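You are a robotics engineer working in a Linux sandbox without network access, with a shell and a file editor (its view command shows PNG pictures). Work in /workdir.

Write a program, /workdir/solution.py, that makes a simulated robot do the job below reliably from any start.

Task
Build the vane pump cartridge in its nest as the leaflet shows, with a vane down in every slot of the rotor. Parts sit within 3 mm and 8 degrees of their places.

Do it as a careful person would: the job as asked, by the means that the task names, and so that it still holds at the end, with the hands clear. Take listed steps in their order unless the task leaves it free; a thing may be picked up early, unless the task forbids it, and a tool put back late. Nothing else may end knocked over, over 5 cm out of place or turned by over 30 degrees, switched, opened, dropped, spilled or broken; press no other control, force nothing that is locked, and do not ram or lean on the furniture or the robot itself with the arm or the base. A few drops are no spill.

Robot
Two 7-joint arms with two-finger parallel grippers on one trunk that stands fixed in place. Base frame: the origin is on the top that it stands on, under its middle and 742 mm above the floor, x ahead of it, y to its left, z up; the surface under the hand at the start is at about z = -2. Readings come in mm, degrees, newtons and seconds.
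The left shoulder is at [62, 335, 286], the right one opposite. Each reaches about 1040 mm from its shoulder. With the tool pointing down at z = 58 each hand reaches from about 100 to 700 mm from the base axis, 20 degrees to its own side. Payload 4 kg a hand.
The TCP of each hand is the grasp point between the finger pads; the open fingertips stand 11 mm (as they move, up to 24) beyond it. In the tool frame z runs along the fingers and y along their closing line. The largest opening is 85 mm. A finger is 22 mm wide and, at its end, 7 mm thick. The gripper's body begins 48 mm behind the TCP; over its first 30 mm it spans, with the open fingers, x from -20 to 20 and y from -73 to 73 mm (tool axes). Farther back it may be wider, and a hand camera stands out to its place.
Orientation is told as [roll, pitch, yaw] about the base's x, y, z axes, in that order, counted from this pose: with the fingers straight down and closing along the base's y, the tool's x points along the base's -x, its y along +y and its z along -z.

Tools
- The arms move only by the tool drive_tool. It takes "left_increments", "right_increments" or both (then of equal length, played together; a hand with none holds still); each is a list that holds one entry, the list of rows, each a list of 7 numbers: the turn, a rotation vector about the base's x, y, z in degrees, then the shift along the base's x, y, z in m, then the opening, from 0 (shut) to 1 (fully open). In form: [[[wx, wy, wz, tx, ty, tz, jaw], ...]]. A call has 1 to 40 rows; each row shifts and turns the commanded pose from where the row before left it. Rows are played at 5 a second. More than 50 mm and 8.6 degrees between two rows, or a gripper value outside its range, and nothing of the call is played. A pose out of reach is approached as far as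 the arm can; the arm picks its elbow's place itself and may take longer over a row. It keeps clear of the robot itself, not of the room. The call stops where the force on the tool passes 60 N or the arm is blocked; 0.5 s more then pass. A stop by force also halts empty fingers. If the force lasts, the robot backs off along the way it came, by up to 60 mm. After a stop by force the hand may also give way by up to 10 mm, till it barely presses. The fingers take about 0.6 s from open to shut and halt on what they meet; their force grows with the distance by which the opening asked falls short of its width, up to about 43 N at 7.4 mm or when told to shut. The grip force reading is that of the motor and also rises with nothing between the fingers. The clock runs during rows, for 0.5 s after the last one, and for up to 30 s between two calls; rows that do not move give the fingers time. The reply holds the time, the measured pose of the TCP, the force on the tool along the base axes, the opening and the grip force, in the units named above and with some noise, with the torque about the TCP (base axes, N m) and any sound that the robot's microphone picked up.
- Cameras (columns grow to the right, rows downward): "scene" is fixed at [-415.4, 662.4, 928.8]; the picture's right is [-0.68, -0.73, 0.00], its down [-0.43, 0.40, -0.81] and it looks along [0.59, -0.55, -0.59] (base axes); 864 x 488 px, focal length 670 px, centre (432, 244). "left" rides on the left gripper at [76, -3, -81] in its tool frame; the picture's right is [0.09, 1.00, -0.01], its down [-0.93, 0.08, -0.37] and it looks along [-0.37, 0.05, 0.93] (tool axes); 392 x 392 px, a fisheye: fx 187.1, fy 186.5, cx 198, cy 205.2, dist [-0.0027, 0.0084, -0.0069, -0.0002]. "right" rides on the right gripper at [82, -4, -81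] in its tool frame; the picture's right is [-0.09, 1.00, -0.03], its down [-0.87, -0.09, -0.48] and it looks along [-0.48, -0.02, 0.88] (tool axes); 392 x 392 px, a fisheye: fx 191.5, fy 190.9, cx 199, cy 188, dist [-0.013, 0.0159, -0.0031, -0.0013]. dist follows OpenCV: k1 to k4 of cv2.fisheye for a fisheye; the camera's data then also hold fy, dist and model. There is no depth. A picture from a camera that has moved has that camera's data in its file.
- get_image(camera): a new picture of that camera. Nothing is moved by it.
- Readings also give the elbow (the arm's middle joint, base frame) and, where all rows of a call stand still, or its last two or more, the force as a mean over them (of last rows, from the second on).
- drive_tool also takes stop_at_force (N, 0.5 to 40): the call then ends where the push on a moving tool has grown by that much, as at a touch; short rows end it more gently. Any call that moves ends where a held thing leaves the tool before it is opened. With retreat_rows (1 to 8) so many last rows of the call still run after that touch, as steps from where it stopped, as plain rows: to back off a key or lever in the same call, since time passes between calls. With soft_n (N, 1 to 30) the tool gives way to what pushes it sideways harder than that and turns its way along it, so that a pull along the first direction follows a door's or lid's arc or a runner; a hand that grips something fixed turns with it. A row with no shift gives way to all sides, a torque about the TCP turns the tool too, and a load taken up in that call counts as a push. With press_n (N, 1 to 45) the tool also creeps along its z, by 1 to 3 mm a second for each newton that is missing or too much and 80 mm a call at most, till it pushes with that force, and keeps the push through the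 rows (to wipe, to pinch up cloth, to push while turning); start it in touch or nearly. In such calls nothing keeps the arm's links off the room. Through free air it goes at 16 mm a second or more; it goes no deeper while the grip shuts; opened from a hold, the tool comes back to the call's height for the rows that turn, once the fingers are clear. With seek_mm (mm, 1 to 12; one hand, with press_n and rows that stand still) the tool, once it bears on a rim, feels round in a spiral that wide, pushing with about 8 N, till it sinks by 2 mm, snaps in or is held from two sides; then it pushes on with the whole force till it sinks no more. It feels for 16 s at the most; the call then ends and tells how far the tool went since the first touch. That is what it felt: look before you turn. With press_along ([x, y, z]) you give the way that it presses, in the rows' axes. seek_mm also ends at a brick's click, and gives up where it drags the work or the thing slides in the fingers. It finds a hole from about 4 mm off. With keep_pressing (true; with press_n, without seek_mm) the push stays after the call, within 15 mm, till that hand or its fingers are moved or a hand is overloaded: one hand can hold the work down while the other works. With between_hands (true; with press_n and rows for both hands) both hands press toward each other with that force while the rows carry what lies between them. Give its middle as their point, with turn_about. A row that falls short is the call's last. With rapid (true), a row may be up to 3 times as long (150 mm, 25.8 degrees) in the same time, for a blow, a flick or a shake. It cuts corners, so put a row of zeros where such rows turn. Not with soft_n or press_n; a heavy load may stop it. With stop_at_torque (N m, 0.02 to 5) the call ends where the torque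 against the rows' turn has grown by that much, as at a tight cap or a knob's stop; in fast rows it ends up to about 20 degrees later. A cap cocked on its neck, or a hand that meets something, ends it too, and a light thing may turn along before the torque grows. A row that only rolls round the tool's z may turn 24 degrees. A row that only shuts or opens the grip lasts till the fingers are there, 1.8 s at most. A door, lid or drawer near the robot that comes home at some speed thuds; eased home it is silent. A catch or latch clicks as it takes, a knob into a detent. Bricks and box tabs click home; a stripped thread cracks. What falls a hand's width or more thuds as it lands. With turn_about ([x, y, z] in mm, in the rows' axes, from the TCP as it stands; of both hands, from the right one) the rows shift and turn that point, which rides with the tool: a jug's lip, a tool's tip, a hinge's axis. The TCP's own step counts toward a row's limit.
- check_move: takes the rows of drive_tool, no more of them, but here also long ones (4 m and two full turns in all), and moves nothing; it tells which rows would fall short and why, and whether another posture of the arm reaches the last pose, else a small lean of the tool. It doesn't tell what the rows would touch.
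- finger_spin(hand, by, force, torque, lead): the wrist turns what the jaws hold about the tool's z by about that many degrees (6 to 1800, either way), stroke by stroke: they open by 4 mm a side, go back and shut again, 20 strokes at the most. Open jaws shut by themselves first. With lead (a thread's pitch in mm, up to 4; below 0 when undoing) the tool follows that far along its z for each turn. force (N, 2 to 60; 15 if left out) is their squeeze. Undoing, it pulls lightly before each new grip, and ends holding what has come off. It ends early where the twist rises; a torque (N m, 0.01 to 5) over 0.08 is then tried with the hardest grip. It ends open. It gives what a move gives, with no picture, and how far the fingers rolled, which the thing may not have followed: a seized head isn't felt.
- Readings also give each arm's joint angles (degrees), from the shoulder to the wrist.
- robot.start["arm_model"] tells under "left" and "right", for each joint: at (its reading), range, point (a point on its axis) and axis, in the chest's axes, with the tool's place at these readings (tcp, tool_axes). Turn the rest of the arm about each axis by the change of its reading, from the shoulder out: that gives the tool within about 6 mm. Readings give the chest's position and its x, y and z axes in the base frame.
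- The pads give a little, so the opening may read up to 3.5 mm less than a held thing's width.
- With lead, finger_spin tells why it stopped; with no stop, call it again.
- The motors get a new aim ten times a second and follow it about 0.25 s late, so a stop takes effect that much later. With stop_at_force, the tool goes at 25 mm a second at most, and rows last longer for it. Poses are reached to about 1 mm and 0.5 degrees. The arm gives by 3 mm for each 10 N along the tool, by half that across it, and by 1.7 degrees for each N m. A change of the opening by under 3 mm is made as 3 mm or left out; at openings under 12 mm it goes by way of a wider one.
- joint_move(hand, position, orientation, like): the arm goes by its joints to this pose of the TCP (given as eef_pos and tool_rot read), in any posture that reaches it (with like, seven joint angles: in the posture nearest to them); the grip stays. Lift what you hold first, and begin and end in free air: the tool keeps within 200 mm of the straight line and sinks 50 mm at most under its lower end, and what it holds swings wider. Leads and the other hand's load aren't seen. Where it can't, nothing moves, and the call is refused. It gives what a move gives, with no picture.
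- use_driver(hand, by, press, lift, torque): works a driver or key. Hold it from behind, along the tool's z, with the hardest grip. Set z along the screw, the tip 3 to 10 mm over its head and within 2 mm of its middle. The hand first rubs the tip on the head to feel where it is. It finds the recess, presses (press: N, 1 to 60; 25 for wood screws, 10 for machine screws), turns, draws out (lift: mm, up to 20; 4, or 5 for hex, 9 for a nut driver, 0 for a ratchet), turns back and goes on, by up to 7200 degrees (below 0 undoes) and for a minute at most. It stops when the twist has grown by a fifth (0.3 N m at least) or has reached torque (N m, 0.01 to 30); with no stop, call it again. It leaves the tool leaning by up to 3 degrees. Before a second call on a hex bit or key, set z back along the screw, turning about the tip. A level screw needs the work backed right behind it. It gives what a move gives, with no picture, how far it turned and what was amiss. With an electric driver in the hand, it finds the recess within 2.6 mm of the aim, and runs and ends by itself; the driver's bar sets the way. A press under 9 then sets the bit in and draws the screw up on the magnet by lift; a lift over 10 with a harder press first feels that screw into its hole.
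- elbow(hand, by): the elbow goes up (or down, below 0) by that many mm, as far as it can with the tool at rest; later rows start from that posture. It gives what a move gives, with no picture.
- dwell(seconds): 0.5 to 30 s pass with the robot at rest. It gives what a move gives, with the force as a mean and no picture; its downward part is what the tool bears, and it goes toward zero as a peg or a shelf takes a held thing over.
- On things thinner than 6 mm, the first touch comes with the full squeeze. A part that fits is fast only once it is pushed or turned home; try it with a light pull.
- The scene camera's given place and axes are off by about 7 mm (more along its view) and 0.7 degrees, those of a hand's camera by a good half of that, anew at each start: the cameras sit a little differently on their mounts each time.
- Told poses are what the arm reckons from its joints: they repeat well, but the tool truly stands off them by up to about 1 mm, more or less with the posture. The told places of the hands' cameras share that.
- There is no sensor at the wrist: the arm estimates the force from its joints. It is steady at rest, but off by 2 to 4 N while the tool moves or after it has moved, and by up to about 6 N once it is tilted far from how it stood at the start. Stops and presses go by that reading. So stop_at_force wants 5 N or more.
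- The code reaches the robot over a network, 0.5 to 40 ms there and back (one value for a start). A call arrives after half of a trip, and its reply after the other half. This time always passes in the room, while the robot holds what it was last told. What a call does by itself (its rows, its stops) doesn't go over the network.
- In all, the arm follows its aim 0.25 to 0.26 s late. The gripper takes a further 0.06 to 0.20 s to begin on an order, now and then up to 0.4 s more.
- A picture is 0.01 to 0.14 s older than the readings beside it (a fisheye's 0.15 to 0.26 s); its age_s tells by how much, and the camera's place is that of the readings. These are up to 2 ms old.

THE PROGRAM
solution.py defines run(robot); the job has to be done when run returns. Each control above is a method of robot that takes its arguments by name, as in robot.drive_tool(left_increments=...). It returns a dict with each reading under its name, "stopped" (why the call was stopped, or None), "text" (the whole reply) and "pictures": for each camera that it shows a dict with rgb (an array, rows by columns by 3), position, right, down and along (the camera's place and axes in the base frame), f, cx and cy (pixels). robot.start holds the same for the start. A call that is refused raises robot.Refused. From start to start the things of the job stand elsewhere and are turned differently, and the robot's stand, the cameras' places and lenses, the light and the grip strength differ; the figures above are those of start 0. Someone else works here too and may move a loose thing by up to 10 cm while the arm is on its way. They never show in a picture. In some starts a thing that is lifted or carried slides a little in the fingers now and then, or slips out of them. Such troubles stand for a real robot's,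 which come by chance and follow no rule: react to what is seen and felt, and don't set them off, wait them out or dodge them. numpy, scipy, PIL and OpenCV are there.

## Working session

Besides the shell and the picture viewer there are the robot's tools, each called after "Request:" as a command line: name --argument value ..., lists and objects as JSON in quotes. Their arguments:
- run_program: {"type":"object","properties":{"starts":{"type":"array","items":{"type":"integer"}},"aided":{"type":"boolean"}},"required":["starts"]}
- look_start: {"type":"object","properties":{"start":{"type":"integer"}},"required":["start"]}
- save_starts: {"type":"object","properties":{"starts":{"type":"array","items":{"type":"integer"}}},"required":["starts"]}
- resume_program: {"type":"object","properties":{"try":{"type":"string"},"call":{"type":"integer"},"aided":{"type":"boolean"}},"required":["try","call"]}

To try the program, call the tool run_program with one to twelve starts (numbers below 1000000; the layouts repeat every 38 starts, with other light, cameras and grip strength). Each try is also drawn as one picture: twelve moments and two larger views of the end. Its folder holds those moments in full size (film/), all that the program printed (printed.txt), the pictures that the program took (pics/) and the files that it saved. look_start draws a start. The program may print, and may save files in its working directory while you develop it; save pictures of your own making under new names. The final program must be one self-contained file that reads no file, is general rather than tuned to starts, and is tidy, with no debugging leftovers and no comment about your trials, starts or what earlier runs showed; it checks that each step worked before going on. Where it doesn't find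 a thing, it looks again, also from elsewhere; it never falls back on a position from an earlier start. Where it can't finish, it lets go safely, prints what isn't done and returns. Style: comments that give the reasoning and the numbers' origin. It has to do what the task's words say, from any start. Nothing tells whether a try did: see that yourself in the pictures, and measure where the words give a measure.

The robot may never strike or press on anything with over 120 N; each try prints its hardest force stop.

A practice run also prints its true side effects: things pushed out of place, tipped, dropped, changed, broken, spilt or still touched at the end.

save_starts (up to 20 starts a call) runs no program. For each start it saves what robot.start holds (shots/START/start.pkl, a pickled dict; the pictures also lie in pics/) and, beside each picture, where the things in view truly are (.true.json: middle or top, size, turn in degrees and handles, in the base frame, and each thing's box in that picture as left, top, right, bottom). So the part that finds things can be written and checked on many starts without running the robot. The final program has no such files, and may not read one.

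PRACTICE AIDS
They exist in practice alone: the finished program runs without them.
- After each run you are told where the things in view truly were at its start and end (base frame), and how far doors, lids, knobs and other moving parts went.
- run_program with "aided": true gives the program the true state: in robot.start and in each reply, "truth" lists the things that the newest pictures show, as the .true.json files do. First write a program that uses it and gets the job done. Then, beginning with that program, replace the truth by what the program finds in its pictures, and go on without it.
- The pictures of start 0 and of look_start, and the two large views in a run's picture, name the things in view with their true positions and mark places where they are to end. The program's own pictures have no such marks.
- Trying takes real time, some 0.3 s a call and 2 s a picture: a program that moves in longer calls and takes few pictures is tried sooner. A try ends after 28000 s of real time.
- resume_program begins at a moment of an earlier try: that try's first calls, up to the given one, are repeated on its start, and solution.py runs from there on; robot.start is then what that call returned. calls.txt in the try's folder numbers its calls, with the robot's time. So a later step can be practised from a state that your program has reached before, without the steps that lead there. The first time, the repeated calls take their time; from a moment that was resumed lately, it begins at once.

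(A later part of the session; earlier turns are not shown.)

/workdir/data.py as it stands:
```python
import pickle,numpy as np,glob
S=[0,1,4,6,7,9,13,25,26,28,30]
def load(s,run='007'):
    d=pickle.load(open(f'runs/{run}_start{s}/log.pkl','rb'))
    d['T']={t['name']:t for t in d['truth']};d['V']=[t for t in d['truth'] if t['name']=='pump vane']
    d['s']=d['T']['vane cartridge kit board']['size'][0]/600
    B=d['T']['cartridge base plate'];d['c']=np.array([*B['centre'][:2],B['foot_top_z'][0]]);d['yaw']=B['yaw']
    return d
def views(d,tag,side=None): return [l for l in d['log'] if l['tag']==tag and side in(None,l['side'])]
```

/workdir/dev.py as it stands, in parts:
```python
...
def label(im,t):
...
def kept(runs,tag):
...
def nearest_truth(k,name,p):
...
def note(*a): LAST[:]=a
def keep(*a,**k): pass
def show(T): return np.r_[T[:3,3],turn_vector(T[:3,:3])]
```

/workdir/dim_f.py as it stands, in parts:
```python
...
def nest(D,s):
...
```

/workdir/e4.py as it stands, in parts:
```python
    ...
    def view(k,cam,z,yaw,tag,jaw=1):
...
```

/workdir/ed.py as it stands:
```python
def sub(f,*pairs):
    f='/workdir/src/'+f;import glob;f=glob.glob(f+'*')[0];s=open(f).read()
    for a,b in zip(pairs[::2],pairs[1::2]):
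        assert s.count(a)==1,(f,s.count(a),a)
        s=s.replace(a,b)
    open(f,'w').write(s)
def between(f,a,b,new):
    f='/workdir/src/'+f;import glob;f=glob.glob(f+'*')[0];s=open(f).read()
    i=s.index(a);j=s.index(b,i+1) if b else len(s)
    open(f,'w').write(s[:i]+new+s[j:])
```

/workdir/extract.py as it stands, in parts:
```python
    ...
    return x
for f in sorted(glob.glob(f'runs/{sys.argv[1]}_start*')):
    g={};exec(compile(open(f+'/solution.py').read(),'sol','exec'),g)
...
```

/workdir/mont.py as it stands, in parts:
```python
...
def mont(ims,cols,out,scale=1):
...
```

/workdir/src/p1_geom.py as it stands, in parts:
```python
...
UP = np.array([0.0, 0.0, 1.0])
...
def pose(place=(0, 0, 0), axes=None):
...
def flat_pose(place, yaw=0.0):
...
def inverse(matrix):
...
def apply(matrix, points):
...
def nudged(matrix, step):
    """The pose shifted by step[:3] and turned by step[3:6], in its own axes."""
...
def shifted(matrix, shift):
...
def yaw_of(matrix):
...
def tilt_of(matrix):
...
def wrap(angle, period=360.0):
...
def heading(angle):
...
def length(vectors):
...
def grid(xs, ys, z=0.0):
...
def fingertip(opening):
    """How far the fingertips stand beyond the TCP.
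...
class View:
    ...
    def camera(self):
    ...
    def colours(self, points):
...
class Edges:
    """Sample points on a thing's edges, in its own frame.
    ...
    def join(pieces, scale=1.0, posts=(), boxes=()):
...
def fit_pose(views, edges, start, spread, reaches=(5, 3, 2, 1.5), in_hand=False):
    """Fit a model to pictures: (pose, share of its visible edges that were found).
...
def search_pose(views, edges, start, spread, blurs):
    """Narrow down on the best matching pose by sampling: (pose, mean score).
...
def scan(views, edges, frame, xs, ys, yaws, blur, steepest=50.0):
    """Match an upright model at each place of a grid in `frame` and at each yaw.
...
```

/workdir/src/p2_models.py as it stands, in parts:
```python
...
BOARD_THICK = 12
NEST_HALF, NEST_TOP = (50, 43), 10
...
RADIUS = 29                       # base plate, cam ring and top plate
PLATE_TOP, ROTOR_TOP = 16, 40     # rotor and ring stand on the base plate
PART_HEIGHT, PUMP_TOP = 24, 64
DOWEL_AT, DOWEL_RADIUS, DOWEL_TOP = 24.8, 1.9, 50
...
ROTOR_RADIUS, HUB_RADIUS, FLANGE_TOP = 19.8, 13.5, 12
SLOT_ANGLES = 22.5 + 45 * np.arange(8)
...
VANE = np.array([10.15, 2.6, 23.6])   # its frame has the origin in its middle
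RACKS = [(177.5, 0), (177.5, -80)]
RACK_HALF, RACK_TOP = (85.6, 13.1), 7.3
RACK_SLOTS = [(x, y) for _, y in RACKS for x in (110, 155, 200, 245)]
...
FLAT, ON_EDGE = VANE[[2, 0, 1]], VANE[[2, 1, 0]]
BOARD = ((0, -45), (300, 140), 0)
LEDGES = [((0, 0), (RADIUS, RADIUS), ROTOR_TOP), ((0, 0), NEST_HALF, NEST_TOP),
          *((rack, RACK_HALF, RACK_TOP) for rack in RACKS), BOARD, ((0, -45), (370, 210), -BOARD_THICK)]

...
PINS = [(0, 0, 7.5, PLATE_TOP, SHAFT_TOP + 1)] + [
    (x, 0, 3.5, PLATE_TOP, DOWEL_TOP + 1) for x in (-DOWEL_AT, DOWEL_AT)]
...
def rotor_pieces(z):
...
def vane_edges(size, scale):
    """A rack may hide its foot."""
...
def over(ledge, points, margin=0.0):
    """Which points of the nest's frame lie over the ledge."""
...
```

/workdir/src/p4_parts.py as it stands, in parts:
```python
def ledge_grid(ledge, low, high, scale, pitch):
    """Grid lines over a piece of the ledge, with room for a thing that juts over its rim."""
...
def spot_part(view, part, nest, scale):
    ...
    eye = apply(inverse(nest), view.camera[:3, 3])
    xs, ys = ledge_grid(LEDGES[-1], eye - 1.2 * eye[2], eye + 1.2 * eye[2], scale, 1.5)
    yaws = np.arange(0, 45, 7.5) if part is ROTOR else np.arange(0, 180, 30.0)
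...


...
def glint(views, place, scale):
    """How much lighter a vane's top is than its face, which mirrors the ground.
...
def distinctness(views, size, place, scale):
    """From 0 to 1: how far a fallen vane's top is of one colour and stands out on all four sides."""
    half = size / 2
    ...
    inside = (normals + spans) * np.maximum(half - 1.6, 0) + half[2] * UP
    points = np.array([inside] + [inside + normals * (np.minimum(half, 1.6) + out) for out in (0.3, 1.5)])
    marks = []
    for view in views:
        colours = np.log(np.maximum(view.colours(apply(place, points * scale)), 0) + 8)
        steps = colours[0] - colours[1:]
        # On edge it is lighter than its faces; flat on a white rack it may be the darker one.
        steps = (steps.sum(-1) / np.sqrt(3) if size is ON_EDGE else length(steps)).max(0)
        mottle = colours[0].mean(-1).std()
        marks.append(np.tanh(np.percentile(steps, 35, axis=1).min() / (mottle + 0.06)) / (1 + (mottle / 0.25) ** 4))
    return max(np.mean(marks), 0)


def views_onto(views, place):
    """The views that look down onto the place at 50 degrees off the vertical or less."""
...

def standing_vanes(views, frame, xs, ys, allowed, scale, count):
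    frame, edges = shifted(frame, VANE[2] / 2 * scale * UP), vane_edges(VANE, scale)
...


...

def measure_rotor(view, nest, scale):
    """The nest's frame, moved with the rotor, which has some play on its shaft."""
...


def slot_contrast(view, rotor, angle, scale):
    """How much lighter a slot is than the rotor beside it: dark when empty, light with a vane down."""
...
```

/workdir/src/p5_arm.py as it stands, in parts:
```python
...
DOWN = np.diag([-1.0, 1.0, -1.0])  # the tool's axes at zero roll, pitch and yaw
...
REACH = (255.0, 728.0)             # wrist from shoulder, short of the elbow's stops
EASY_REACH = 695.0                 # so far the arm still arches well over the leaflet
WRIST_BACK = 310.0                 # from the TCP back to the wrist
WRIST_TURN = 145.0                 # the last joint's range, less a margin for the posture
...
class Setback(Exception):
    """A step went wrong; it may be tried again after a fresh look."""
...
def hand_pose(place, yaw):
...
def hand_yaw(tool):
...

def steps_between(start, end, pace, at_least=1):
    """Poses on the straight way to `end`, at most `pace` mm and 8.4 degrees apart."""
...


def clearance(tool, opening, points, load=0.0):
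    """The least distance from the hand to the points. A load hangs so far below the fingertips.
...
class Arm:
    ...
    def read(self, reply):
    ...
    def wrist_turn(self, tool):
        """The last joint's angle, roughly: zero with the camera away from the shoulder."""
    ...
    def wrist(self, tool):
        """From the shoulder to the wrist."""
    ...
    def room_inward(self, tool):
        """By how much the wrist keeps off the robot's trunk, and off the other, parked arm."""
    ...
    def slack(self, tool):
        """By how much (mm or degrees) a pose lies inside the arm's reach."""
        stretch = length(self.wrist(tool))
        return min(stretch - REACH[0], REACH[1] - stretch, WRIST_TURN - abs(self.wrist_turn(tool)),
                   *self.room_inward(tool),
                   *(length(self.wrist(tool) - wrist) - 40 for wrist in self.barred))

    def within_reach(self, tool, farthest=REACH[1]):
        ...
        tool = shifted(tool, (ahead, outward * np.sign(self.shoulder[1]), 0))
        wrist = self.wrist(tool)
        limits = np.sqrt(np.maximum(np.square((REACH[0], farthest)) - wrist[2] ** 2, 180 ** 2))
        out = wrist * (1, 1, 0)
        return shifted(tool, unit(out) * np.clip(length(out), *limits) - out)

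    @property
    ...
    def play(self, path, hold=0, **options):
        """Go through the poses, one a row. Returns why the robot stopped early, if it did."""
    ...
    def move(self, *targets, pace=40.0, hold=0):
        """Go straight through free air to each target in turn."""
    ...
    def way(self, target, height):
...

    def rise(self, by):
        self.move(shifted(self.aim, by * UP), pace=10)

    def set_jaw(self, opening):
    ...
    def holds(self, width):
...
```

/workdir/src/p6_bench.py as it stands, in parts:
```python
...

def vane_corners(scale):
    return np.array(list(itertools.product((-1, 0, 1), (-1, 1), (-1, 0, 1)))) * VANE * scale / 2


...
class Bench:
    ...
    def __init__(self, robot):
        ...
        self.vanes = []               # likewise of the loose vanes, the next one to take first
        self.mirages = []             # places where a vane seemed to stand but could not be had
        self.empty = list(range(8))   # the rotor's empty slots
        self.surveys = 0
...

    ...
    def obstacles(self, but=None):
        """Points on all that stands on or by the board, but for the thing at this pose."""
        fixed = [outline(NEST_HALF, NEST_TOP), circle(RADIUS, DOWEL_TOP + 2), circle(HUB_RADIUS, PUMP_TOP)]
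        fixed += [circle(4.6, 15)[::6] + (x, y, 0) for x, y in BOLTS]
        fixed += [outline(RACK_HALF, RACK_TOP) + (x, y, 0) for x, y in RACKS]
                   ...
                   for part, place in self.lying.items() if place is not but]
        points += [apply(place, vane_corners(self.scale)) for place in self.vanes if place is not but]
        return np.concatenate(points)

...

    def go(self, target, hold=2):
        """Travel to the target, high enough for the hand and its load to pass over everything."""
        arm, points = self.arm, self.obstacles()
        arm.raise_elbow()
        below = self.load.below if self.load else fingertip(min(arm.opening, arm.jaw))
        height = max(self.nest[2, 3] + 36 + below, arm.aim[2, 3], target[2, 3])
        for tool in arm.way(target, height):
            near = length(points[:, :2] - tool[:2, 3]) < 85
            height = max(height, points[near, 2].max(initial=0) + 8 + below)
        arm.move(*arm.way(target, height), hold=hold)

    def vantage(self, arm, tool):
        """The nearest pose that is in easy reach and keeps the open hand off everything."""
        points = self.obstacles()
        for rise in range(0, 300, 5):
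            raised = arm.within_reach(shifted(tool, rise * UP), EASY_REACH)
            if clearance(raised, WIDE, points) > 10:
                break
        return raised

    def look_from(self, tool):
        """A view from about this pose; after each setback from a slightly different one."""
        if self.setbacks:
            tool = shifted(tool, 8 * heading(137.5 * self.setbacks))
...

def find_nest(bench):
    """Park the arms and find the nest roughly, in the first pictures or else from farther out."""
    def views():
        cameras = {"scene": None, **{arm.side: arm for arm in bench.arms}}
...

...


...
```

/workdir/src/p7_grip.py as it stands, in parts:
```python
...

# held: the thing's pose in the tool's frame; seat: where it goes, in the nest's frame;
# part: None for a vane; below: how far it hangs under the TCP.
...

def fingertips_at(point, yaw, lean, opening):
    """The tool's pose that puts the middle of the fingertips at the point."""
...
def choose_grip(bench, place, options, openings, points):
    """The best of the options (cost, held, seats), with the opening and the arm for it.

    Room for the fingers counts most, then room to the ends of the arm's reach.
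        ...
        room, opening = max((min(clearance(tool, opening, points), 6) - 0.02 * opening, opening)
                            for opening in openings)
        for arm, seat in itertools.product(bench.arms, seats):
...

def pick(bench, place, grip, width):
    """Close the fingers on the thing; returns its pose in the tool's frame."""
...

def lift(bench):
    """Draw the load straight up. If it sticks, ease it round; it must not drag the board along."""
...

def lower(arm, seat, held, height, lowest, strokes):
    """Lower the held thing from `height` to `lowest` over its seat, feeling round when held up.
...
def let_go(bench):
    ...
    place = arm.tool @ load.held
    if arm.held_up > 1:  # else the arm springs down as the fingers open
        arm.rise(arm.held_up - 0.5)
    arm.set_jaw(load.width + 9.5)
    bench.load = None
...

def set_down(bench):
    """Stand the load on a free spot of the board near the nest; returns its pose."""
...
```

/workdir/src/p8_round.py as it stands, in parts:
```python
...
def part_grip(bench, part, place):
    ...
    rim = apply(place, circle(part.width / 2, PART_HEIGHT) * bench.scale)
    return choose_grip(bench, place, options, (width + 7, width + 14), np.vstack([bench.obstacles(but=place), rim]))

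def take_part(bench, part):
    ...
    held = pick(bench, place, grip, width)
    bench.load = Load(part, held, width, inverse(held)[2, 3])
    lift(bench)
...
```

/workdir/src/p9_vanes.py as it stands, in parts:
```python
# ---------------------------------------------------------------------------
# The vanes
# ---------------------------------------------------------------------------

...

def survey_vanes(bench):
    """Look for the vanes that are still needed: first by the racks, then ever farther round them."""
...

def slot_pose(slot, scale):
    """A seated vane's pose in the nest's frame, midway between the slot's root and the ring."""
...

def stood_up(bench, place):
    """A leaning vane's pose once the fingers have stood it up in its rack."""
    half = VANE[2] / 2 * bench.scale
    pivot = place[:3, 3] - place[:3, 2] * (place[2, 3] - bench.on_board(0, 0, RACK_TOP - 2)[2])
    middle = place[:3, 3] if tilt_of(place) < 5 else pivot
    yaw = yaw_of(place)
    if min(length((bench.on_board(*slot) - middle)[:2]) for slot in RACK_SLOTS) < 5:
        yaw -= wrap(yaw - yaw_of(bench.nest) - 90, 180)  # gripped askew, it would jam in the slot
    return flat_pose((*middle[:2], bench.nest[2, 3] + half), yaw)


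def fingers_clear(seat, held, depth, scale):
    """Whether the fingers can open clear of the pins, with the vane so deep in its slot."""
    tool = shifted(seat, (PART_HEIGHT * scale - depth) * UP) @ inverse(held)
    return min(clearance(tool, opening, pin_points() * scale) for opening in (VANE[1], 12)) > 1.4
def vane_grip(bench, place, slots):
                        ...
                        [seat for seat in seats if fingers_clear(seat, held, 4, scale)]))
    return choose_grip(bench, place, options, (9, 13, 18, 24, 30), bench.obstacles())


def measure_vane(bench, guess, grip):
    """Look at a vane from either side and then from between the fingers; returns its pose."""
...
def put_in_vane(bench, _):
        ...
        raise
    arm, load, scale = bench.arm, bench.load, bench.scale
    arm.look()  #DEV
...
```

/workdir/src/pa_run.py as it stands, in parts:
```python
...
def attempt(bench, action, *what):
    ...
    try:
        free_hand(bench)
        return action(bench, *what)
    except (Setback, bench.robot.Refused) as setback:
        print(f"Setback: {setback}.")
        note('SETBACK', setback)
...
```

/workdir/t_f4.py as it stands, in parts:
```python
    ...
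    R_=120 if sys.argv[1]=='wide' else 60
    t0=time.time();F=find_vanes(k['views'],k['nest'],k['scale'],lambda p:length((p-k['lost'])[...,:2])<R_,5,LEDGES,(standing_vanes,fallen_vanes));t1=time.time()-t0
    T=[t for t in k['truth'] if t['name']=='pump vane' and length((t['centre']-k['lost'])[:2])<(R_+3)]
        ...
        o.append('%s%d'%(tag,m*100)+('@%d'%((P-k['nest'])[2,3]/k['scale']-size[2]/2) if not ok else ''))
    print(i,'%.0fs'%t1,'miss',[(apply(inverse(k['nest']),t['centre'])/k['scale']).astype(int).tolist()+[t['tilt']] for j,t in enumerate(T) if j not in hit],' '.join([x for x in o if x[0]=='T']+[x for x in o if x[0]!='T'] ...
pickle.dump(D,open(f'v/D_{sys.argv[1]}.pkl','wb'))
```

```bash
cd /workdir && python - <<'E'
from ed import *
between('p4','def standing_vanes','def measure_rotor','''def search_area(views, nest, scale, ledge, allowed):
    """(frame, xs, ys, mask) for the part of the ledge under the views where a vane may be."""
    eyes = apply(inverse(nest), [view.camera[:3, 3] for view in views])
    xs, ys = ledge_grid(ledge, eyes.min(0) - 100, eyes.max(0) + 100, scale, 1.0)
    frame, spots = shifted(nest, ledge[2] * scale * UP), grid(xs, ys) / scale
    mask = allowed(apply(frame, spots * scale)) & over(ledge, spots)
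    if ledge[2] < ROTOR_TOP:  # nothing lies under the cartridge, the nest or the board
        mask &= length(spots) > RADIUS
    if ledge[2] < NEST_TOP:
        mask &= ~over(BOARD if ledge[2] < 0 else NEST, spots)
    return frame, xs, ys, mask


def standing_vanes(views, nest, scale, allowed, count):
    """Vanes as they come: upright on the board, most of them in a rack."""
    frame, xs, ys, mask = search_area(views, nest, scale, BOARD, allowed)
    mask &= ~over(NEST, grid(xs, ys) / scale, 10)
    if not mask.any():
        return
    frame, edges = shifted(frame, VANE[2] / 2 * scale * UP), vane_edges(VANE, scale)
    score, yaw = scan(views, edges, frame, xs, ys, np.arange(0, 180, 15.0), 0.7)
    # The long edges of the racks and of the board leave streaks; a vane leaves a dot.
    score -= np.maximum(ndimage.grey_opening(score, (1, 19)), ndimage.grey_opening(score, (25, 1)))
    for row, column in peaks(score * mask, 17, count, 0.06):
        place = frame @ flat_pose((xs[column], ys[row], 0), yaw[row, column])
        if near := views_onto(views, place):
            place, _ = search_pose(near, edges, place, [1.2, 1.2, 0.6, 7, 1, 8], (1.5, 1, 0.7, 0.5, 0.5, 0.5))
            merit = score[row, column] + 0.4 * np.clip(glint(near, place, scale), -0.1, 0.15)
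            yield Vane(merit / 0.12, VANE, place)


def stray_vanes(views, nest, scale, allowed, count):
    """Vanes that have come to rest anywhere, on any of their faces."""
    rough = []
    for ledge in LEDGES:
        frame, xs, ys, mask = search_area(views, nest, scale, ledge, allowed)
        for size in (FLAT, ON_EDGE, VANE) if mask.any() else ():
            raised = shifted(frame, size[2] / 2 * scale * UP)
            score, yaw = scan(views, vane_edges(size, scale), raised, xs, ys, np.arange(0, 180, 7.5), 0.7)
            for row, column in peaks(score * mask, 7, 300, 0.15):
                place = raised @ flat_pose((xs[column], ys[row], 0), yaw[row, column])
                if near := views_onto(views, place):
                    rough.append((score[row, column] * distinctness(near, size, place, scale), size, place, near))
    for _, size, place, near in sorted(rough, key=first_of, reverse=True)[:count + 4]:
        place, score = search_pose(near, vane_edges(size, scale), place, [1, 1, 1.5, 4, 8, 4], (1.5, 1, 0.7, 0.5))
        yield Vane(score * distinctness(near, size, place, scale) / 0.3, size, place)


def find_vanes(finders, *details):
    """What the finders make of (views, nest, scale, allowed, count), the clearest vane first.

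    allowed(points) tells where one may be.
    """
    found = sorted((vane for finder in finders for vane in finder(*details)), key=first_of, reverse=True)
    # A vane also passes, less clearly, for one at another height or on another face.
    return [vane for k, vane in enumerate(found)
            if all(length((vane.place - better.place)[:2, 3]) > 9 for better in found[:k])]


''')
sub('p4','''        # On edge it is lighter than its faces; flat on a white rack it may be the darker one.
        steps = (steps.sum(-1) / np.sqrt(3) if size is ON_EDGE else length(steps)).max(0)''','''        # A narrow top is lighter than the faces below it; flat on a white rack it may be the darker.
        steps = (length(steps) if size is FLAT else steps.sum(-1) / np.sqrt(3)).max(0)''',"how far a fallen vane's top","how far a vane's top")
sub('p2','''BOARD = ((0, -45), (300, 140), 0)
LEDGES = [((0, 0), (RADIUS, RADIUS), ROTOR_TOP), ((0, 0), NEST_HALF, NEST_TOP),
          *((rack, RACK_HALF, RACK_TOP) for rack in RACKS), BOARD, ((0, -45), (370, 210), -BOARD_THICK)]''','''NEST, BOARD = ((0, 0), NEST_HALF, NEST_TOP), ((0, -45), (300, 140), 0)
TABLE = ((0, -45), (370, 210), -BOARD_THICK)
LEDGES = [((0, 0), (RADIUS, RADIUS), ROTOR_TOP), NEST, *((rack, RACK_HALF, RACK_TOP) for rack in RACKS),
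          BOARD, TABLE]''')
sub('p4','LEDGES[-1], eye','TABLE, eye')
E
python - <<'E'
import re
s=open('/workdir/t_f4.py').read()
s=s.replace("find_vanes(k['views'],k['nest'],k['scale'],lambda p:length((p-k['lost'])[...,:2])<R_,5,LEDGES,(standing_vanes,fallen_vanes))","find_vanes((stray_vanes,),k['views'],k['nest'],k['scale'],lambda p:length((p-k['lost'])[...,:2])<R_,14)")
s=s.replace("if j not in hit]","if j not in hit and (t['tilt']>20 or length((t['centre']-k['nest'][:3,3])[:2])<80)]")
open('/workdir/t_f4.py','w').write(s)
E
cd /workdir; python t_f4.py wide > v/w.txt & python t_f4.py close > v/c.txt; wait; cat v/w.txt v/c.txt | cut -c1-120; python - <<'E'
from dev import *
D=pickle.load(open('v/D_wide.pkl','rb'))+pickle.load(open('v/D_close.pkl','rb'))
G=sorted([d for d in D if d[1][0]!='T'],key=lambda d:-d[2])[:48]+sorted([d for d in D if d[1][0]=='T' and d[1]!='Ts'],key=lambda d:d[2])[:12]
mont([label(d[-1],'%s %d #%d'%(d[1],d[2]*100,d[0])) for d in G],12,'v/a.png')
E
```

```text
0 9s miss [] Te113 Ff81@7 nf37@6 Ff23@7
1 6s miss [] Te252 Ts184 Ts138 Ts113 Ff150@-1 Ff103@-2 Ff68@6
2 9s miss [] Tf246 Te114 Ff61@6 nf30@7 Ff27@7
3 11s miss [] Tf255 Tf255 Te210 Ts144 nf29@0 Ff21@8 Ff19@2
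4 10s miss [] Tf258 Tf256 Te161 Ts138 Ts138 Ff30@37 Ff27@7 Ff26@7
5 9s miss [] Tf259 Ts184 nf32@6 Ff32@6 nf31@6
6 9s miss [] Tf246 Tf237 Tf153 Ts126 Te113 nf56@0 Ff38@0 Ff21@7
7 11s miss [] Tf231 Ff31@37 Ff30@6 Ff22@8
8 8s miss [] Tf252 Ts87 Ts59 nf78@5 Ff68@-3 Ff53@8
9 8s miss [] Tf175 Tf148 Tf23 Ff52@5 Ff38@7 Ff24@6
10 11s miss [] Tf179 Tf153 Ff25@37 Ff23@8 Ff22@6
11 11s miss [] Tf254 Tf108 Tf101 Ff56@6 nf33@7 nf32@7
12 12s miss [] Tf266 Tf108 Tf93 Tf93 Tf59 Ts42 Ff68@38 Ff59@5 nf44@7
13 12s miss [[168, -4, 8, 90]] Tf275 Tf272 Tf160 Tf116 nf108@2 Ff51@4 Ff32@0
14 11s miss [] Tf275 Tf265 Tf183 Tf176 Ff47@-1 nf42@1 Ff35@6
15 7s miss [] Ts159 Tf17 nf87@6 nf62@7 Ff55@4
16 11s miss [] Tf239 nf76@5 Ff48@38 nf44@0
17 10s miss [] Tf240 Tf202 Ff31@37 Ff30@38 Ff21@7
18 11s miss [] Tf267 Tf241 Tf238 Ff45@38 Ff35@37 Ff28@2
19 11s miss [[9, -12, 43, 90]] Tf168 Tf125 Tf71 Ff42@8 Ff35@8 Ff22@4
20 11s miss [[10, -9, 41, 91]] Tf268 Tf257 Tf247 Tf158 Ff38@38 Ff21@2 Ff21@9
21 8s miss [[10, -9, 41, 91]] Tf273 Tf231 Tf228 Tf212 Tf116 Ff71@38 Ff42@37 nf31@38
22 6s miss [] Ts167 Tf167 Tf127 Ff28@4 Ff21@5 Ff19@5
23 5s miss [] Ts99 Ff41@38 Ff31@7 Ff25@6
24 5s miss [[201, -8, 12, 90]] Ts97 nf36@12 nf35@5 Ff33@8
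25 6s miss [] Te248 Ff30@7 Ff27@5 Ff21@0
26 8s miss [] Tf237 Ff35@1 Ff20@9 Ff17@2
27 7s miss [[201, -8, 12, 90]] Te250 Tf192 nf79@12 nf33@5 nf31@5
28 5s miss [] Tf269 Te244 Tf192 Ff29@1 Ff25@7 Ff24@0
29 5s miss [] Tf268 Tf267 Te248 Tf153 Ff25@0 Ff22@5 Ff22@37
30 5s miss [[2, -13, 27, 0]] Tf271 Tf194 Ff38@5 Ff31@3 Ff28@6
31 7s miss [] Tf264 Tf16 Ff40@2 nf38@7 nf33@7
32 5s miss [] Tf266 nf53@6 nf38@6 nf29@6
33 7s miss [] Tf258 Fe151@11 nf54@7 Ff43@38
34 8s miss [] Tf272 Tf268 Te246 Ff129@39 nf53@4 Ff49@39
35 7s miss [] Tf268 Tf206 Tf191 Fe141@9 nf51@7 nf44@-2
36 5s miss [] Tf275 Tf265 Te257 Tf251 Ts151 Ff158@-2 Ff101@-3 Ff78@0
37 7s miss [] Tf270 Tf265 Tf228 Ts148 Te147 Ts63 nf59@2 nf34@0 Ff29@10
38 7s miss [[6, -15, 27, 0]] Tf269 Tf263 Tf211 Ts146 Te141 Ts63 nf64@2 Ff37@8 Ff34@8
39 8s miss [] Tf233 Ts92 nf58@5 Ff38@39 Ff35@5
40 5s miss [] Tf249 Tf170 Ts69 Ff162@-1 Ff141@-1 Ff122@1
41 8s miss [] Tf242 Tf242 Tf167 Ff158@-1 Ff61@39 Ff45@2
42 8s miss [] Tf245 Tf232 Tf155 Ts132 Tf110 Ff33@13 Ff28@37 Ff26@10
43 8s miss [] Tf245 Tf234 Tf143 Tf127 Ff38@3 Ff33@5 Ff30@7
44 8s miss [] Tf241 Tf231 Tf154 Tf105 Te62 nf61@1 Ff50@37 Ff44@2
45 8s miss [] Tf246 Tf183 Tf147 Tf122 Te111 Tf108 Ff39@6 nf35@-4 Ff31@9
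46 8s miss [] Tf253 Tf244 Tf233 Tf204 Tf143 Tf117 Te59 nf31@3 nf26@3 Ff17@4
0 6s miss [[14, -8, 45, 90]] ne108@39 Ff23@8 Ff22@6
1 4s miss [] Tf267 Ff81@5 nf39@6 nf22@6
2 5s miss [] Tf268 Tf267 Te235 nf29@0 Ff16@6 Ff15@6
3 6s miss [] Tf251 Ff38@6 Ff24@7 nf19@0
4 5s miss [] Tf264 Tf258 Tf255 Ts137 Te112 Ff28@8 nf24@-1 Ff18@-2
5 7s miss [] Tf242 Ff26@8 Ff21@2 Ff21@7
6 5s miss [] Tf254 nf82@8 Ff27@7 nf25@7
7 6s miss [] Tf221 Ff41@-1 Ff38@7 Ff24@7
8 4s miss [] Tf250 Tf105 Ff28@6 nf25@7 nf23@7
9 5s miss [] Tf151 Tf138 Ts67 Ff22@7 Ff19@5 Ff18@5
10 5s miss [] Tf276 Tf265 Tf105 Ff34@7 Ff26@7 Ff25@8
11 5s miss [] Tf281 Tf243 Tf186 Ff35@7 Ff33@0 nf26@2
12 6s miss [] Tf223 Ff34@37 Ff23@8 Ff16@36
13 6s miss [] Tf277 Tf188 Ff22@6 Ff21@12 Ff19@7
14 7s miss [] Tf252 Tf247 Tf197 Ff34@9 Ff23@9 Ff21@7
15 6s miss [[10, -9, 41, 91]] Tf254 Tf202 Tf131 Ff39@8 Ff27@8 Ff21@7
16 6s miss [[10, -9, 41, 91]] Tf271 Tf256 Tf255 Tf167 Ff47@38 Ff39@38 Ff27@7
17 7s miss [[10, -9, 41, 91]] Tf256 Tf246 Tf234 Tf149 Ff29@10 Ff20@8 Ff19@40
18 3s miss [] Tf128 Ff26@8 Ff15@7 Ff13@6
19 4s miss [] Ts160 Tf153 Ff22@7 Ff17@6 Ff15@5
20 5s miss [[201, -8, 12, 90]] ns105@0 Ff80@7 nf53@5
21 5s miss [] Te262 nf24@5 nf21@4 Ff20@5
22 8s miss [] Tf237 Ff34@8 Ff28@39 Ff27@37
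23 7s miss [] Tf198 Te120 nf25@9 nf14@1 Ff13@2
24 5s miss [] Tf262 Te218 Ff26@6 Ff23@5 nf20@3
25 4s miss [] Tf257 Ff23@4 Ff16@6 Ff14@4
26 6s miss [] Tf277 nf79@6 nf33@6 Ff28@7
27 5s miss [] Tf271 Te176 Ff51@7 Ff37@8 Ff28@7
28 5s miss [] Tf279 Tf268 Te258 nf39@5 nf29@-1 nf25@0
29 6s miss [] Tf212 Te137 Ff26@38 Ff24@8 Ff23@37
30 5s miss [] Tf250 Ts76 nf47@5 nf27@4 Ff26@5
31 6s miss [] Tf250 Tf176 nf38@0 nf25@5 Ff18@5
32 5s miss [] Tf251 nf38@5 Ff28@5 nf25@5
33 5s miss [] Tf259 Ts157 Tf135 nf27@2 Ff23@8 Ff22@7
34 5s miss [] Tf250 Tf246 Tf142 Ff34@8 Ff25@4 Ff20@38
35 7s miss [] Tf241 Tf240 Te211 nf34@3 nf28@11 Ff25@0
36 4s miss [] Tf252 Tf233 Tf195 Te173 Tf144 nf18@0 Ff15@3 Ff14@5
37 8s miss [] Tf245 Tf243 Tf188 Tf155 Ff41@39 Ff21@2 Ff19@7
```

View /workdir/v/a.png

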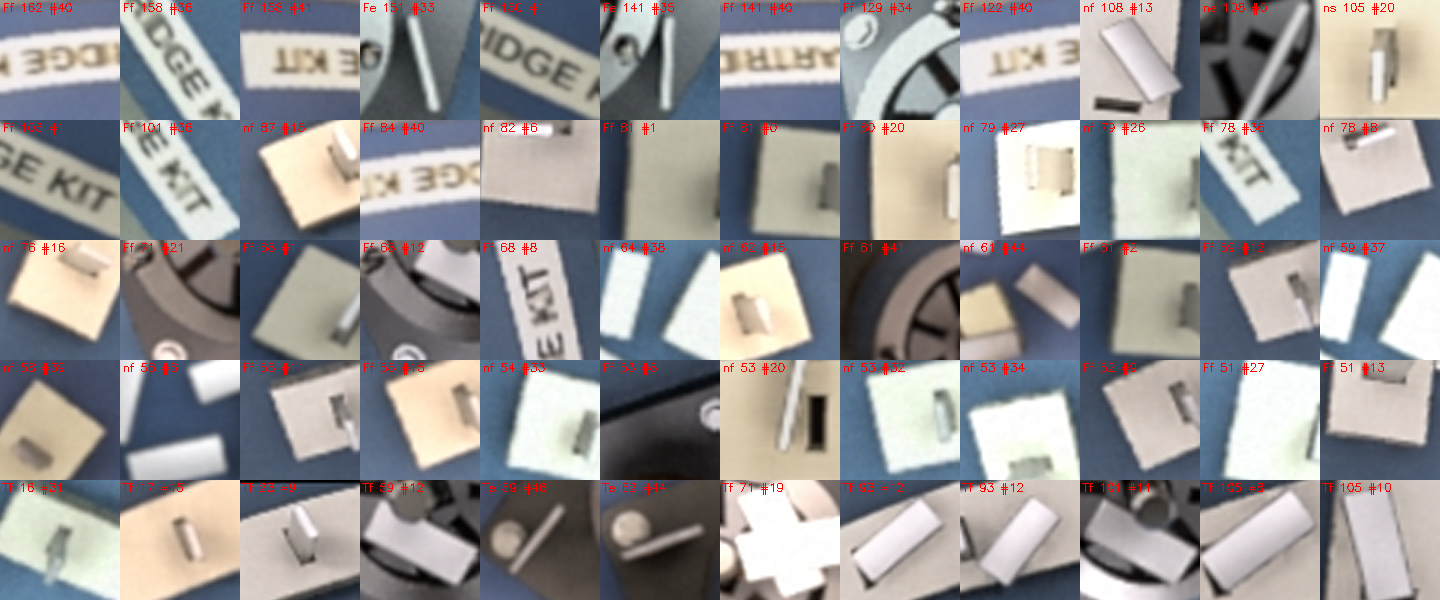

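```bash
cd /workdir && git -C /workdir status >/dev/null 2>&1; cp -r src src_016; mv src/pa_run.py src/pb_run.py; mv src/p9_vanes.py src/pa_vanes.py; python - <<'E'
from ed import *
sub('p4','''    points = np.array([inside] + [inside + normals * (np.minimum(half, 1.6) + out) for out in (0.3, 1.5)])
''','''    points = np.array([inside * (0.5, 0.3, 1), inside]
                      + [inside + normals * (np.minimum(half, 1.6) + out) for out in (0.3, 1.5)])
''','steps = colours[0] - colours[1:]','steps = colours[1] - colours[2:]','mottle = colours[0].mean(-1).std()','mottle = colours[:2].mean(-1).std()',
'''        marks.append(np.tanh(np.percentile(steps, 35, axis=1).min() / (mottle + 0.06)) / (1 + (mottle / 0.25) ** 4))
''','''        weakest = np.percentile(steps, 35, axis=1).min()
        marks.append(np.tanh(weakest / (mottle + 0.06)) / (1 + (mottle / 0.18) ** 4))
''','''        mask &= ~over(BOARD if ledge[2] < 0 else NEST, spots)
    return frame, xs, ys, mask
''','''        mask &= ~over(BOARD if ledge[2] < 0 else NEST, spots)
    columns, rows = (ndimage.binary_fill_holes(ndimage.maximum_filter1d(mask.any(k), 45)) for k in (0, 1))
    return frame, xs[columns], ys[rows], mask[rows][:, columns]
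''')

# ---- arm
sub('p5','''        stretch = length(self.wrist(tool))
        return min(stretch - REACH[0], REACH[1] - stretch, WRIST_TURN - abs(self.wrist_turn(tool)),
                   *self.room_inward(tool),
                   *(length(self.wrist(tool) - wrist) - 40 for wrist in self.barred))
''','''        wrist = self.wrist(tool)
        farthest = REACH[1] if wrist[2] > 0 else EASY_REACH
        return min(length(wrist) - REACH[0], farthest - length(wrist), *self.room_inward(tool),
                   WRIST_TURN - abs(self.wrist_turn(tool)), *(length(wrist - bar) - 40 for bar in self.barred))
''','def steps_between(','''def lean_of(tool):
    return tilt_of(tool[:3, :3] @ DOWN)


def steps_between(''')

# ---- bench
sub('p6','''def vane_corners(scale):
    return np.array(list(itertools.product((-1, 0, 1), (-1, 1), (-1, 0, 1)))) * VANE * scale / 2
''','''def block_points(size):
    return np.array(list(itertools.product((-0.5, 0, 0.5), repeat=3))) * size
''','''        self.mirages = []             # places where a vane seemed to stand but could not be had
''','''        self.mirages = []             # places where a vane seemed to be but could not be had
        self.lost = None              # the place where a vane went missing
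''','''        fixed = [outline(NEST_HALF, NEST_TOP), circle(RADIUS, DOWEL_TOP + 2), circle(HUB_RADIUS, PUMP_TOP)]
''','''        fixed = [outline(NEST_HALF, NEST_TOP), pin_points(), circle(RADIUS, 20), circle(RADIUS, 30)]
''','''apply(place, vane_corners(self.scale)) for place in self.vanes if place is not but]''','''apply(vane.place, block_points(vane.size * self.scale)) for vane in self.vanes]''',
'but for the thing at this pose','but for the round part at this pose')
between('p6','    def go(self','    def vantage','''    def go(self, target, hold=2):
        """Travel to the target. A steeply leaning hand would sweep a wide circle, so it goes upright."""
        if max(lean_of(self.arm.aim), lean_of(target)) > 30:
            for tool in (self.arm.aim, target):
                self.pass_over(hand_pose((*tool[:2, 3], max(tool[2, 3], self.nest[2, 3] + 100)), hand_yaw(tool)), 0)
        self.pass_over(target, hold)

    def pass_over(self, target, hold):
        """Go to the target, high enough for the hand and its load to pass over everything."""
        arm, points = self.arm, self.obstacles()
        arm.raise_elbow()
        below = max(fingertip(min(arm.opening, arm.jaw)), self.load.below(target) if self.load else 0)
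        height = max(self.nest[2, 3] + 36 + below, arm.aim[2, 3], target[2, 3])
        for tool in arm.way(target, height):
            near = length(points[:, :2] - tool[:2, 3]) < 85
            height = max(height, points[near, 2].max(initial=0) + 12 + below)
        arm.move(*arm.way(target, height), hold=hold)

    def over_board(self, tool):
        """Whether the wrist stays over or by the board; what stands farther off is not known."""
        return over(BOARD, apply(inverse(self.nest) @ tool, -WRIST_BACK * UP) / self.scale, 100)

''')

# ---- grip
between('p7','# held: the thing','HOVER =','''# held: the thing's pose in the tool's frame; seat: where it goes, in the nest's frame.
Grip = namedtuple("Grip", "arm held opening seat")

''')
sub('p7','def fingertips_at(','''class Load(namedtuple("Load", "part held width points")):
    """A thing in the hand. part: None for a vane; points: on its outline, in its own frame."""

    def below(self, tool):
        """How far it hangs under the TCP."""
        return tool[2, 3] - apply(tool @ self.held, self.points)[:, 2].min()


def fingertips_at(''')
between('p7','def pick(','def lift(','''def pick(bench, place, grip, width, feel=False):
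    """Close the fingers on the thing; returns its pose in the tool's frame.

    With feel, the fingertips first go down onto what it lies on.
    """
    arm, tool = bench.arm, shifted(place @ inverse(grip.held), 3 * feel * UP)
    back = nudged(tool, (0, 0, -22, 0, 0, 0))
    arm.jaw = grip.opening
    bench.go(back, hold=4)
    if arm.play(steps_between(arm.aim, tool, 5), stop_at_force=12) or arm.held_up > 2.5:
        arm.move(back, pace=10)
        raise Setback("the fingers met something on their way down")
    if feel:
        lower(arm, place, grip.held, 3, -5)
        arm.ease()
    arm.set_jaw(0)
    note('picked', arm.opening, width, (inverse(place @ inverse(grip.held)) @ arm.tool)[:3, 3], arm.force)
    if not arm.holds(width):
        arm.set_jaw(grip.opening)
        arm.move(back, pace=10)
        raise Setback("the fingers did not close on it")
    # The fingers centre it along their closing line; otherwise it stays where it stood.
    return shifted(grip.held, (apply(inverse(arm.tool), place[:3, 3]) - grip.held[:3, 3]) * (1, 0, 1))


''')
sub('p7','def lower(arm, seat, held, height, lowest, strokes):','def lower(arm, seat, held, height, lowest, strokes=()):','''    if arm.held_up > 1:  # else the arm springs down as the fingers open
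        arm.rise(arm.held_up - 0.5)
''','''    arm.ease()  # else the arm springs down as the fingers open
''')
sub('p5','''    def rise(self, by):
        self.move(shifted(self.aim, by * UP), pace=10)
''','''    def ease(self):
        """Stop pressing down, but stay in touch."""
        if self.held_up > 1:
            self.move(shifted(self.aim, (self.held_up - 0.5) * UP))
''')
between('p7','def set_down(',None,'''def free_spots(bench, lean, next_tools):
    """Poses of the hand, leaning so far, that rest the load on a free spot of the board, the best first.

    next_tools(place) tells what other poses the hand is to take up there afterwards.
    """
    arm, load, points = bench.arm, bench.load, bench.obstacles()
    options = []
    for spot in apply(bench.nest, grid(np.arange(-240, 241, 30), np.arange(-130, 61, 27)) * bench.scale).reshape(-1, 3):
        room = length((points - spot)[:, :2]).min()
        for swing in range(-150, 181, 30) if room > 40 else ():
            tool = fingertips_at(spot, hand_yaw(arm.aim) + swing, lean, 0)
            tool[:3, 3] = spot + (tool - tool @ load.held)[:3, 3] * (1, 1, 0) + load.below(tool) * UP
            tools = [tool, hand_pose(tool[:3, 3], hand_yaw(tool)), *next_tools(tool @ load.held)]
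            slack = min(map(arm.slack, tools))
            if all(map(bench.over_board, tools)):
                options.append((min(room, 60) + min(slack, 50) + 10 * min(slack, 0) - 0.05 * abs(swing)
                                - 0.04 * (length(spot - bench.nest[:3, 3]) + length(spot - arm.aim[:3, 3])), tools))
    tried = []
    for _, tools in sorted(options, key=first_of, reverse=True):
        if (all(length((tools[0] - other)[:3, 3]) > 60 for other in tried)
                and min(clearance(tool, load.width + 10, points) for tool in tools) > 8):
            tried.append(tools[0])
            yield tools[0]


def set_down(bench, lean, next_tools=lambda place: []):
    """Rest the load on the board, by feel, and let go of it; returns its pose."""
    arm = bench.arm
    for tool in itertools.islice(free_spots(bench, lean, next_tools), 3):
        bench.go(shifted(tool, 30 * UP), hold=0)
        if not arm.play(steps_between(arm.aim, shifted(tool, 9 * UP), 4), stop_at_force=10):
            lower(arm, pose(), inverse(tool), 7, -6)
            break
    return let_go(bench)


def free_hand(bench):
    """Put down what is left in the hand after a setback, and note where it is, or was lost."""
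    arm, load = bench.arm, bench.load
    if load is None:
        return
    arm.set_jaw(0)
    if arm.holds(load.width):
        place = set_down(bench, np.degrees(np.arcsin(arm.aim[2, 0])))
    else:
        place, bench.load = arm.tool @ load.held, None
    if load.part:
        bench.lying[load.part] = place
    else:
        bench.lost = place[:3, 3]
''')
sub('p8','Load(part, held, width, inverse(held)[2, 3])','Load(part, held, width, circle(part.radius * bench.scale, 0))')
E
cat > src/p9_loose.py <<'E'


# ---------------------------------------------------------------------------
# Loose vanes: finding them, and standing up those that have fallen
# ---------------------------------------------------------------------------

# A fallen vane is gripped by one end with the hand leaning so far, camera on top. A quarter
# turn about the closing line then stands it up, with the camera still clear of the board.
STEEP = 55.0


def around(point, radius):
    return lambda points: length((points - point)[..., :2]) < radius


def failures_at(bench, place):
    return sum(length(place[:3, 3] - mirage) < 6 for mirage in bench.mirages)


def note_vanes(bench, views, finders, region):
    """Put the vanes that the views show ahead of the known ones, as far as some are missing."""
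    taken = ([around(place[:3, 3], (part.radius + 3) * bench.scale) for part, place in bench.lying.items()]
             + [around(vane.place[:3, 3], 8) for vane in bench.vanes])

    def allowed(points):
        return region(points) & ~np.any([inside(points) for inside in taken], 0)

    missing = max(len(bench.empty) - len(bench.vanes), 0)
    found = [vane._replace(merit=vane.merit * 0.7 ** failures_at(bench, vane.place))
             for vane in find_vanes(finders, views, bench.nest, bench.scale, allowed, missing + 8)]
    found.sort(key=first_of, reverse=True)
    note('vanes', [(round(float(v.merit), 2), int(v.size[2]), apply(inverse(bench.nest), v.place[:3, 3]).astype(int).tolist()) for v in found[:missing + 4]])
    keep('survey', views=views, nest=bench.nest, scale=bench.scale)
    bench.vanes[:0] = [vane for vane in found[:missing] if vane.merit > 0.6]


def survey_vanes(bench):
    """Look for the vanes that are still needed: first by the racks, then ever farther round them."""
    margin = 72 * min(bench.surveys, 5)
    rows = grid(np.arange(105 - margin, 251 + min(margin, 72), 72),
                np.arange(-105 - min(margin, 65), 26 + min(margin, 65), 65))
    views = [bench.look_down(bench.on_board(*spot), 55) for k, row in enumerate(rows) for spot in row[::(-1) ** k]]
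    finders = (standing_vanes, stray_vanes) if bench.surveys else (standing_vanes,)
    bench.surveys += 1
    note_vanes(bench, views, finders, around(bench.nest[:3, 3], np.inf))


def seek_lost_vane(bench):
    """A vane that has slipped from the fingers, or was moved, is mostly within a hand's width."""
    point, bench.lost = bench.lost, None
    note_vanes(bench, bench.look_round(point, 70), (standing_vanes, stray_vanes), around(point, 125))


def steep_grips(size, scale):
    """A fallen vane's poses in the hand, with the pads' lowest corners 4 mm in from either end."""
    corner = np.multiply(size, (0.5, 0, -0.5)) * scale - (4, 0, 0)
    tool = nudged(fingertips_at(corner, 0, STEEP, size[1]), (11, 0, 0, 0, 0, 0))
    return [inverse(flat_pose(0, yaw) @ tool) for yaw in (0, 180)]


def fallen_grip(bench, vane):
    """A steep grip if there is room for it, else one from above, by the sides or by the ends."""
    size, here = vane.size * bench.scale, [inverse(bench.nest) @ vane.place]
    options = [(20 * failures_at(bench, vane.place), held, here) for held in steep_grips(vane.size, bench.scale)
               if bench.over_board(vane.place @ inverse(held)) and tilt_of(vane.place) < 4]
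    for yaw, share in itertools.product(range(0, 360, 90), np.linspace(-1, 1, 7)):
        span, width = size[:2] if yaw % 180 == 0 else size[1::-1]
        aside = share * (11 + span / 2 - min(span, 5.5))  # at the most, the pads keep 5.5 mm of it
        tool = nudged(fingertips_at(-size[2] / 2 * UP, yaw, 0, width), (aside, 0, 0, 0, 0, 0))
        options.append((10 + 3 * abs(share) + 0.3 * (width - size[1]), inverse(tool), here))
    points = bench.obstacles()
    return choose_grip(bench, vane.place, options, lambda held: abs(held[1, :3]) @ size + np.array([5, 9, 13]),
                       points[apply(inverse(vane.place), points)[:, 2] > 2 - size[2] / 2])


def raise_vane(bench):
    """Stand the next vane up, or else lay it where there is room to do so."""
    guess = bench.vanes[0].place[:3, 3]
    views = bench.look_round(guess, guess[2] - bench.nest[2, 3] + 35)
    vane = bench.vanes[0] = confirm_vane(bench, views, guess, (stray_vanes,))
    if vane.size is VANE:
        return
    grip = fallen_grip(bench, vane)
    size, steep = vane.size * bench.scale, steep_grips(vane.size, bench.scale)
    width = abs(grip.held[1, :3]) @ size
    bench.use(grip.arm)
    take_up(bench, Load(None, pick(bench, vane.place, grip, width, feel=True), width, block_points(size)))

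    def to_stand_it(place):
        return [place @ inverse(steep[0]), nudged(place, (0, 0, size[0] / 2, 0, -90, 0)) @ inverse(steep[0])]

    if lean_of(inverse(grip.held)) > STEEP / 2:
        place = set_down(bench, STEEP - 90)
        yaw = hand_yaw(bench.arm.aim) + 90 * (vane.size is FLAT)
        bench.vanes.insert(0, Vane(1.0, VANE, flat_pose(place[:3, 3], yaw)))
    else:
        bench.vanes.insert(0, vane._replace(place=set_down(bench, 0, to_stand_it)))


def confirm_vane(bench, views, guess, finders):
    """The vane that close views show at about this point, by the first of the finders that sees one."""
    for finder in finders:
        found = find_vanes((finder,), views, bench.nest, bench.scale, around(guess, 14), 2)
        note('vane', finder.__name__[:5], [(round(float(v.merit), 2), int(v.size[2]), show(v.place).round(1).tolist()) for v in found[:2]])
        if found and found[0].merit > 1:
            return found[0]
    raise Setback("no vane is there")


def take_up(bench, load):
    bench.load = load
    bench.vanes.pop(0)
    lift(bench)
E
python - <<'E'
import sys;sys.path.insert(0,'/workdir')
from ed import *
sub('p6','''

def find_nest(bench):''','''
    def look_round(self, point, height):
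        """Views from three sides and from above."""
        tool = self.overhead(point, height, True)
        return [self.look_from(nudged(tool, (x, y, 0, 0, 0, 0))) for x, y in ((0, 55), (50, 0), (0, -55), (0, 0))]


def find_nest(bench):''')
sub('p7','''                            for opening in openings)''','''                            for opening in openings(held))''',
'''with the opening and the arm for it.
''','''with one of openings(held) and the arm for it.
''')
sub('p8','''    return choose_grip(bench, place, options, (width + 7, width + 14), np.vstack([bench.obstacles(but=place), rim]))''','''    return choose_grip(bench, place, options, lambda _: (width + 7, width + 14),
                       np.vstack([bench.obstacles(but=place), rim]))''')
between('pa','def survey_vanes','def slot_pose','')
sub('pa','(9, 13, 18, 24, 30)','lambda _: (9, 13, 18, 24, 30)','# The vanes\n','# Putting the vanes in\n')
between('pa','def stood_up','def fingers_clear','''def stood_up(bench, place):
    """A standing vane's pose once the fingers have set it straight; in a rack it may lean."""
    middle, yaw = place[:3, 3].copy(), yaw_of(place)
    on_board = bench.on_board(0, 0, VANE[2] / 2)[2]
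    if abs(middle[2] - on_board) < 4.5:
        if tilt_of(place) > 5:
            middle -= place[:3, 2] * (middle[2] - bench.on_board(0, 0, RACK_TOP - 2)[2])
        if min(length((bench.on_board(*slot) - middle)[:2]) for slot in RACK_SLOTS) < 6:
            yaw -= wrap(yaw - yaw_of(bench.nest) - 90, 180)  # gripped askew, it would jam in the slot
        middle[2] = on_board
    return flat_pose(middle, yaw)


''')
between('pa','def measure_vane','    arm, load, scale = bench.arm','''def measure_vane(bench, grip):
    """Look at the next vane from either side and then from between the fingers."""
    guess = bench.vanes[0].place
    bench.use(grip.arm)
    hover = shifted(stood_up(bench, guess) @ inverse(grip.held), 10 * UP)
    level_frame = flat_pose(0, hand_yaw(hover))
    views = [bench.look_from(shifted(hover, apply(level_frame, step)))
             for step in ((55, 55, 0), (55, -55, 0), (0, 0, 0))]
    keep('vane', views=views, guess=guess, scale=bench.scale, nest=bench.nest)
    bench.vanes[0] = confirm_vane(bench, views, guess[:3, 3], (standing_vanes, stray_vanes))


def take_vane(bench, slots):
    """Grip the next vane in a way that suits one of the slots; returns its seat in the nest's frame."""
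    measured = False
    for _ in range(7):
        if bench.vanes[0].size is not VANE:
            raise_vane(bench)
            measured = False
            continue
        place = stood_up(bench, bench.vanes[0].place)
        grip = vane_grip(bench, place, slots)
        # Errors of the arm cancel out where it has measured the vane in the posture that grips it.
        swing = hand_yaw(place @ inverse(grip.held)) - hand_yaw(bench.arm.aim)
        if measured and grip.arm is bench.arm and abs(wrap(swing)) < 25:
            break
        measure_vane(bench, grip)
        measured = True
    else:
        raise Setback("the vane's pose remains in doubt")
    size = VANE * bench.scale
    held = pick(bench, place, grip, size[1])
    if tilt_of(bench.vanes[0].place) > 9:  # it was wedged; set straight and let go, it sinks to the rack's floor
        bench.arm.set_jaw(12)
        bench.arm.set_jaw(0)
    take_up(bench, Load(None, held, size[1], block_points(size)))
    return grip.seat


def put_in_vane(bench, _):
    if not bench.vanes:
        survey_vanes(bench)
    if not bench.vanes:
        raise Setback("no loose vane is to be seen")
    known = len(bench.vanes)
    try:
        # The leaflet fills the four slots on its own side first.
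        seat = take_vane(bench, [slot for slot in bench.empty if slot // 4 == bench.empty[0] // 4])
    except Setback:
        if len(bench.vanes) == known:  # it was not even taken up, so it is looked for afresh
            bench.lost = bench.vanes.pop(0).place[:3, 3]
            bench.mirages.append(bench.lost)
        raise
''')
sub('pb','''        free_hand(bench)
''','''        free_hand(bench)
        if bench.lost is not None:
            seek_lost_vane(bench)
''')
E
cd /workdir; python extract.py 014 >/dev/null 2>&1 & 
cd /workdir; for s in 92 96 100; do :; done; sed -i "s/for f in sorted(glob.glob(f'runs\/{sys.argv\[1\]}_start\*')):/for f in sorted(x[:-8] for x in glob.glob(f'runs\/{sys.argv[1]}*\/rec.pkl')):/" extract.py inhand.py; python extract.py 015 | tail -3; wait; python inhand.py 015 | sed 's/ [0-9]*(.*MOVED/ MOVED/' | cut -c1-600; python - <<'E'
from dev import *
for tag in ('rotor','after'):
  sh=[];F=[];E=[];B=[]
  for k in kept('012,013,014,015',tag):
    if k['run']=='015/93' and k['call']>186: continue
    edges = Edges.join(rotor_pieces(ROTOR_TOP), k['scale'], PINS)
    r,s=fit_pose([k['view']], edges, k['nest'], [1, 1, 0, 0, 0, 3], (3, 2, 1.5));sh.append(s)
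    for a in SLOT_ANGLES:
        p=apply(r,(15*heading(a)+28*UP)*k['scale']);t=nearest_truth(k,'pump vane',p)
        (F if t and length(t['centre']-p)<4 else E).append(slot_contrast(k['view'],r,a,k['scale']))
  print(tag,len(sh),np.percentile(sh,[0,2,10,50]),'full',np.sort(F)[:12],np.percentile(F,[10,50]),'empty',np.sort(E)[-14:])
E
```

```text
Still running in the background as job /tmp/bash_jobs.1000/2ef133c37565 (pid 3979).
```

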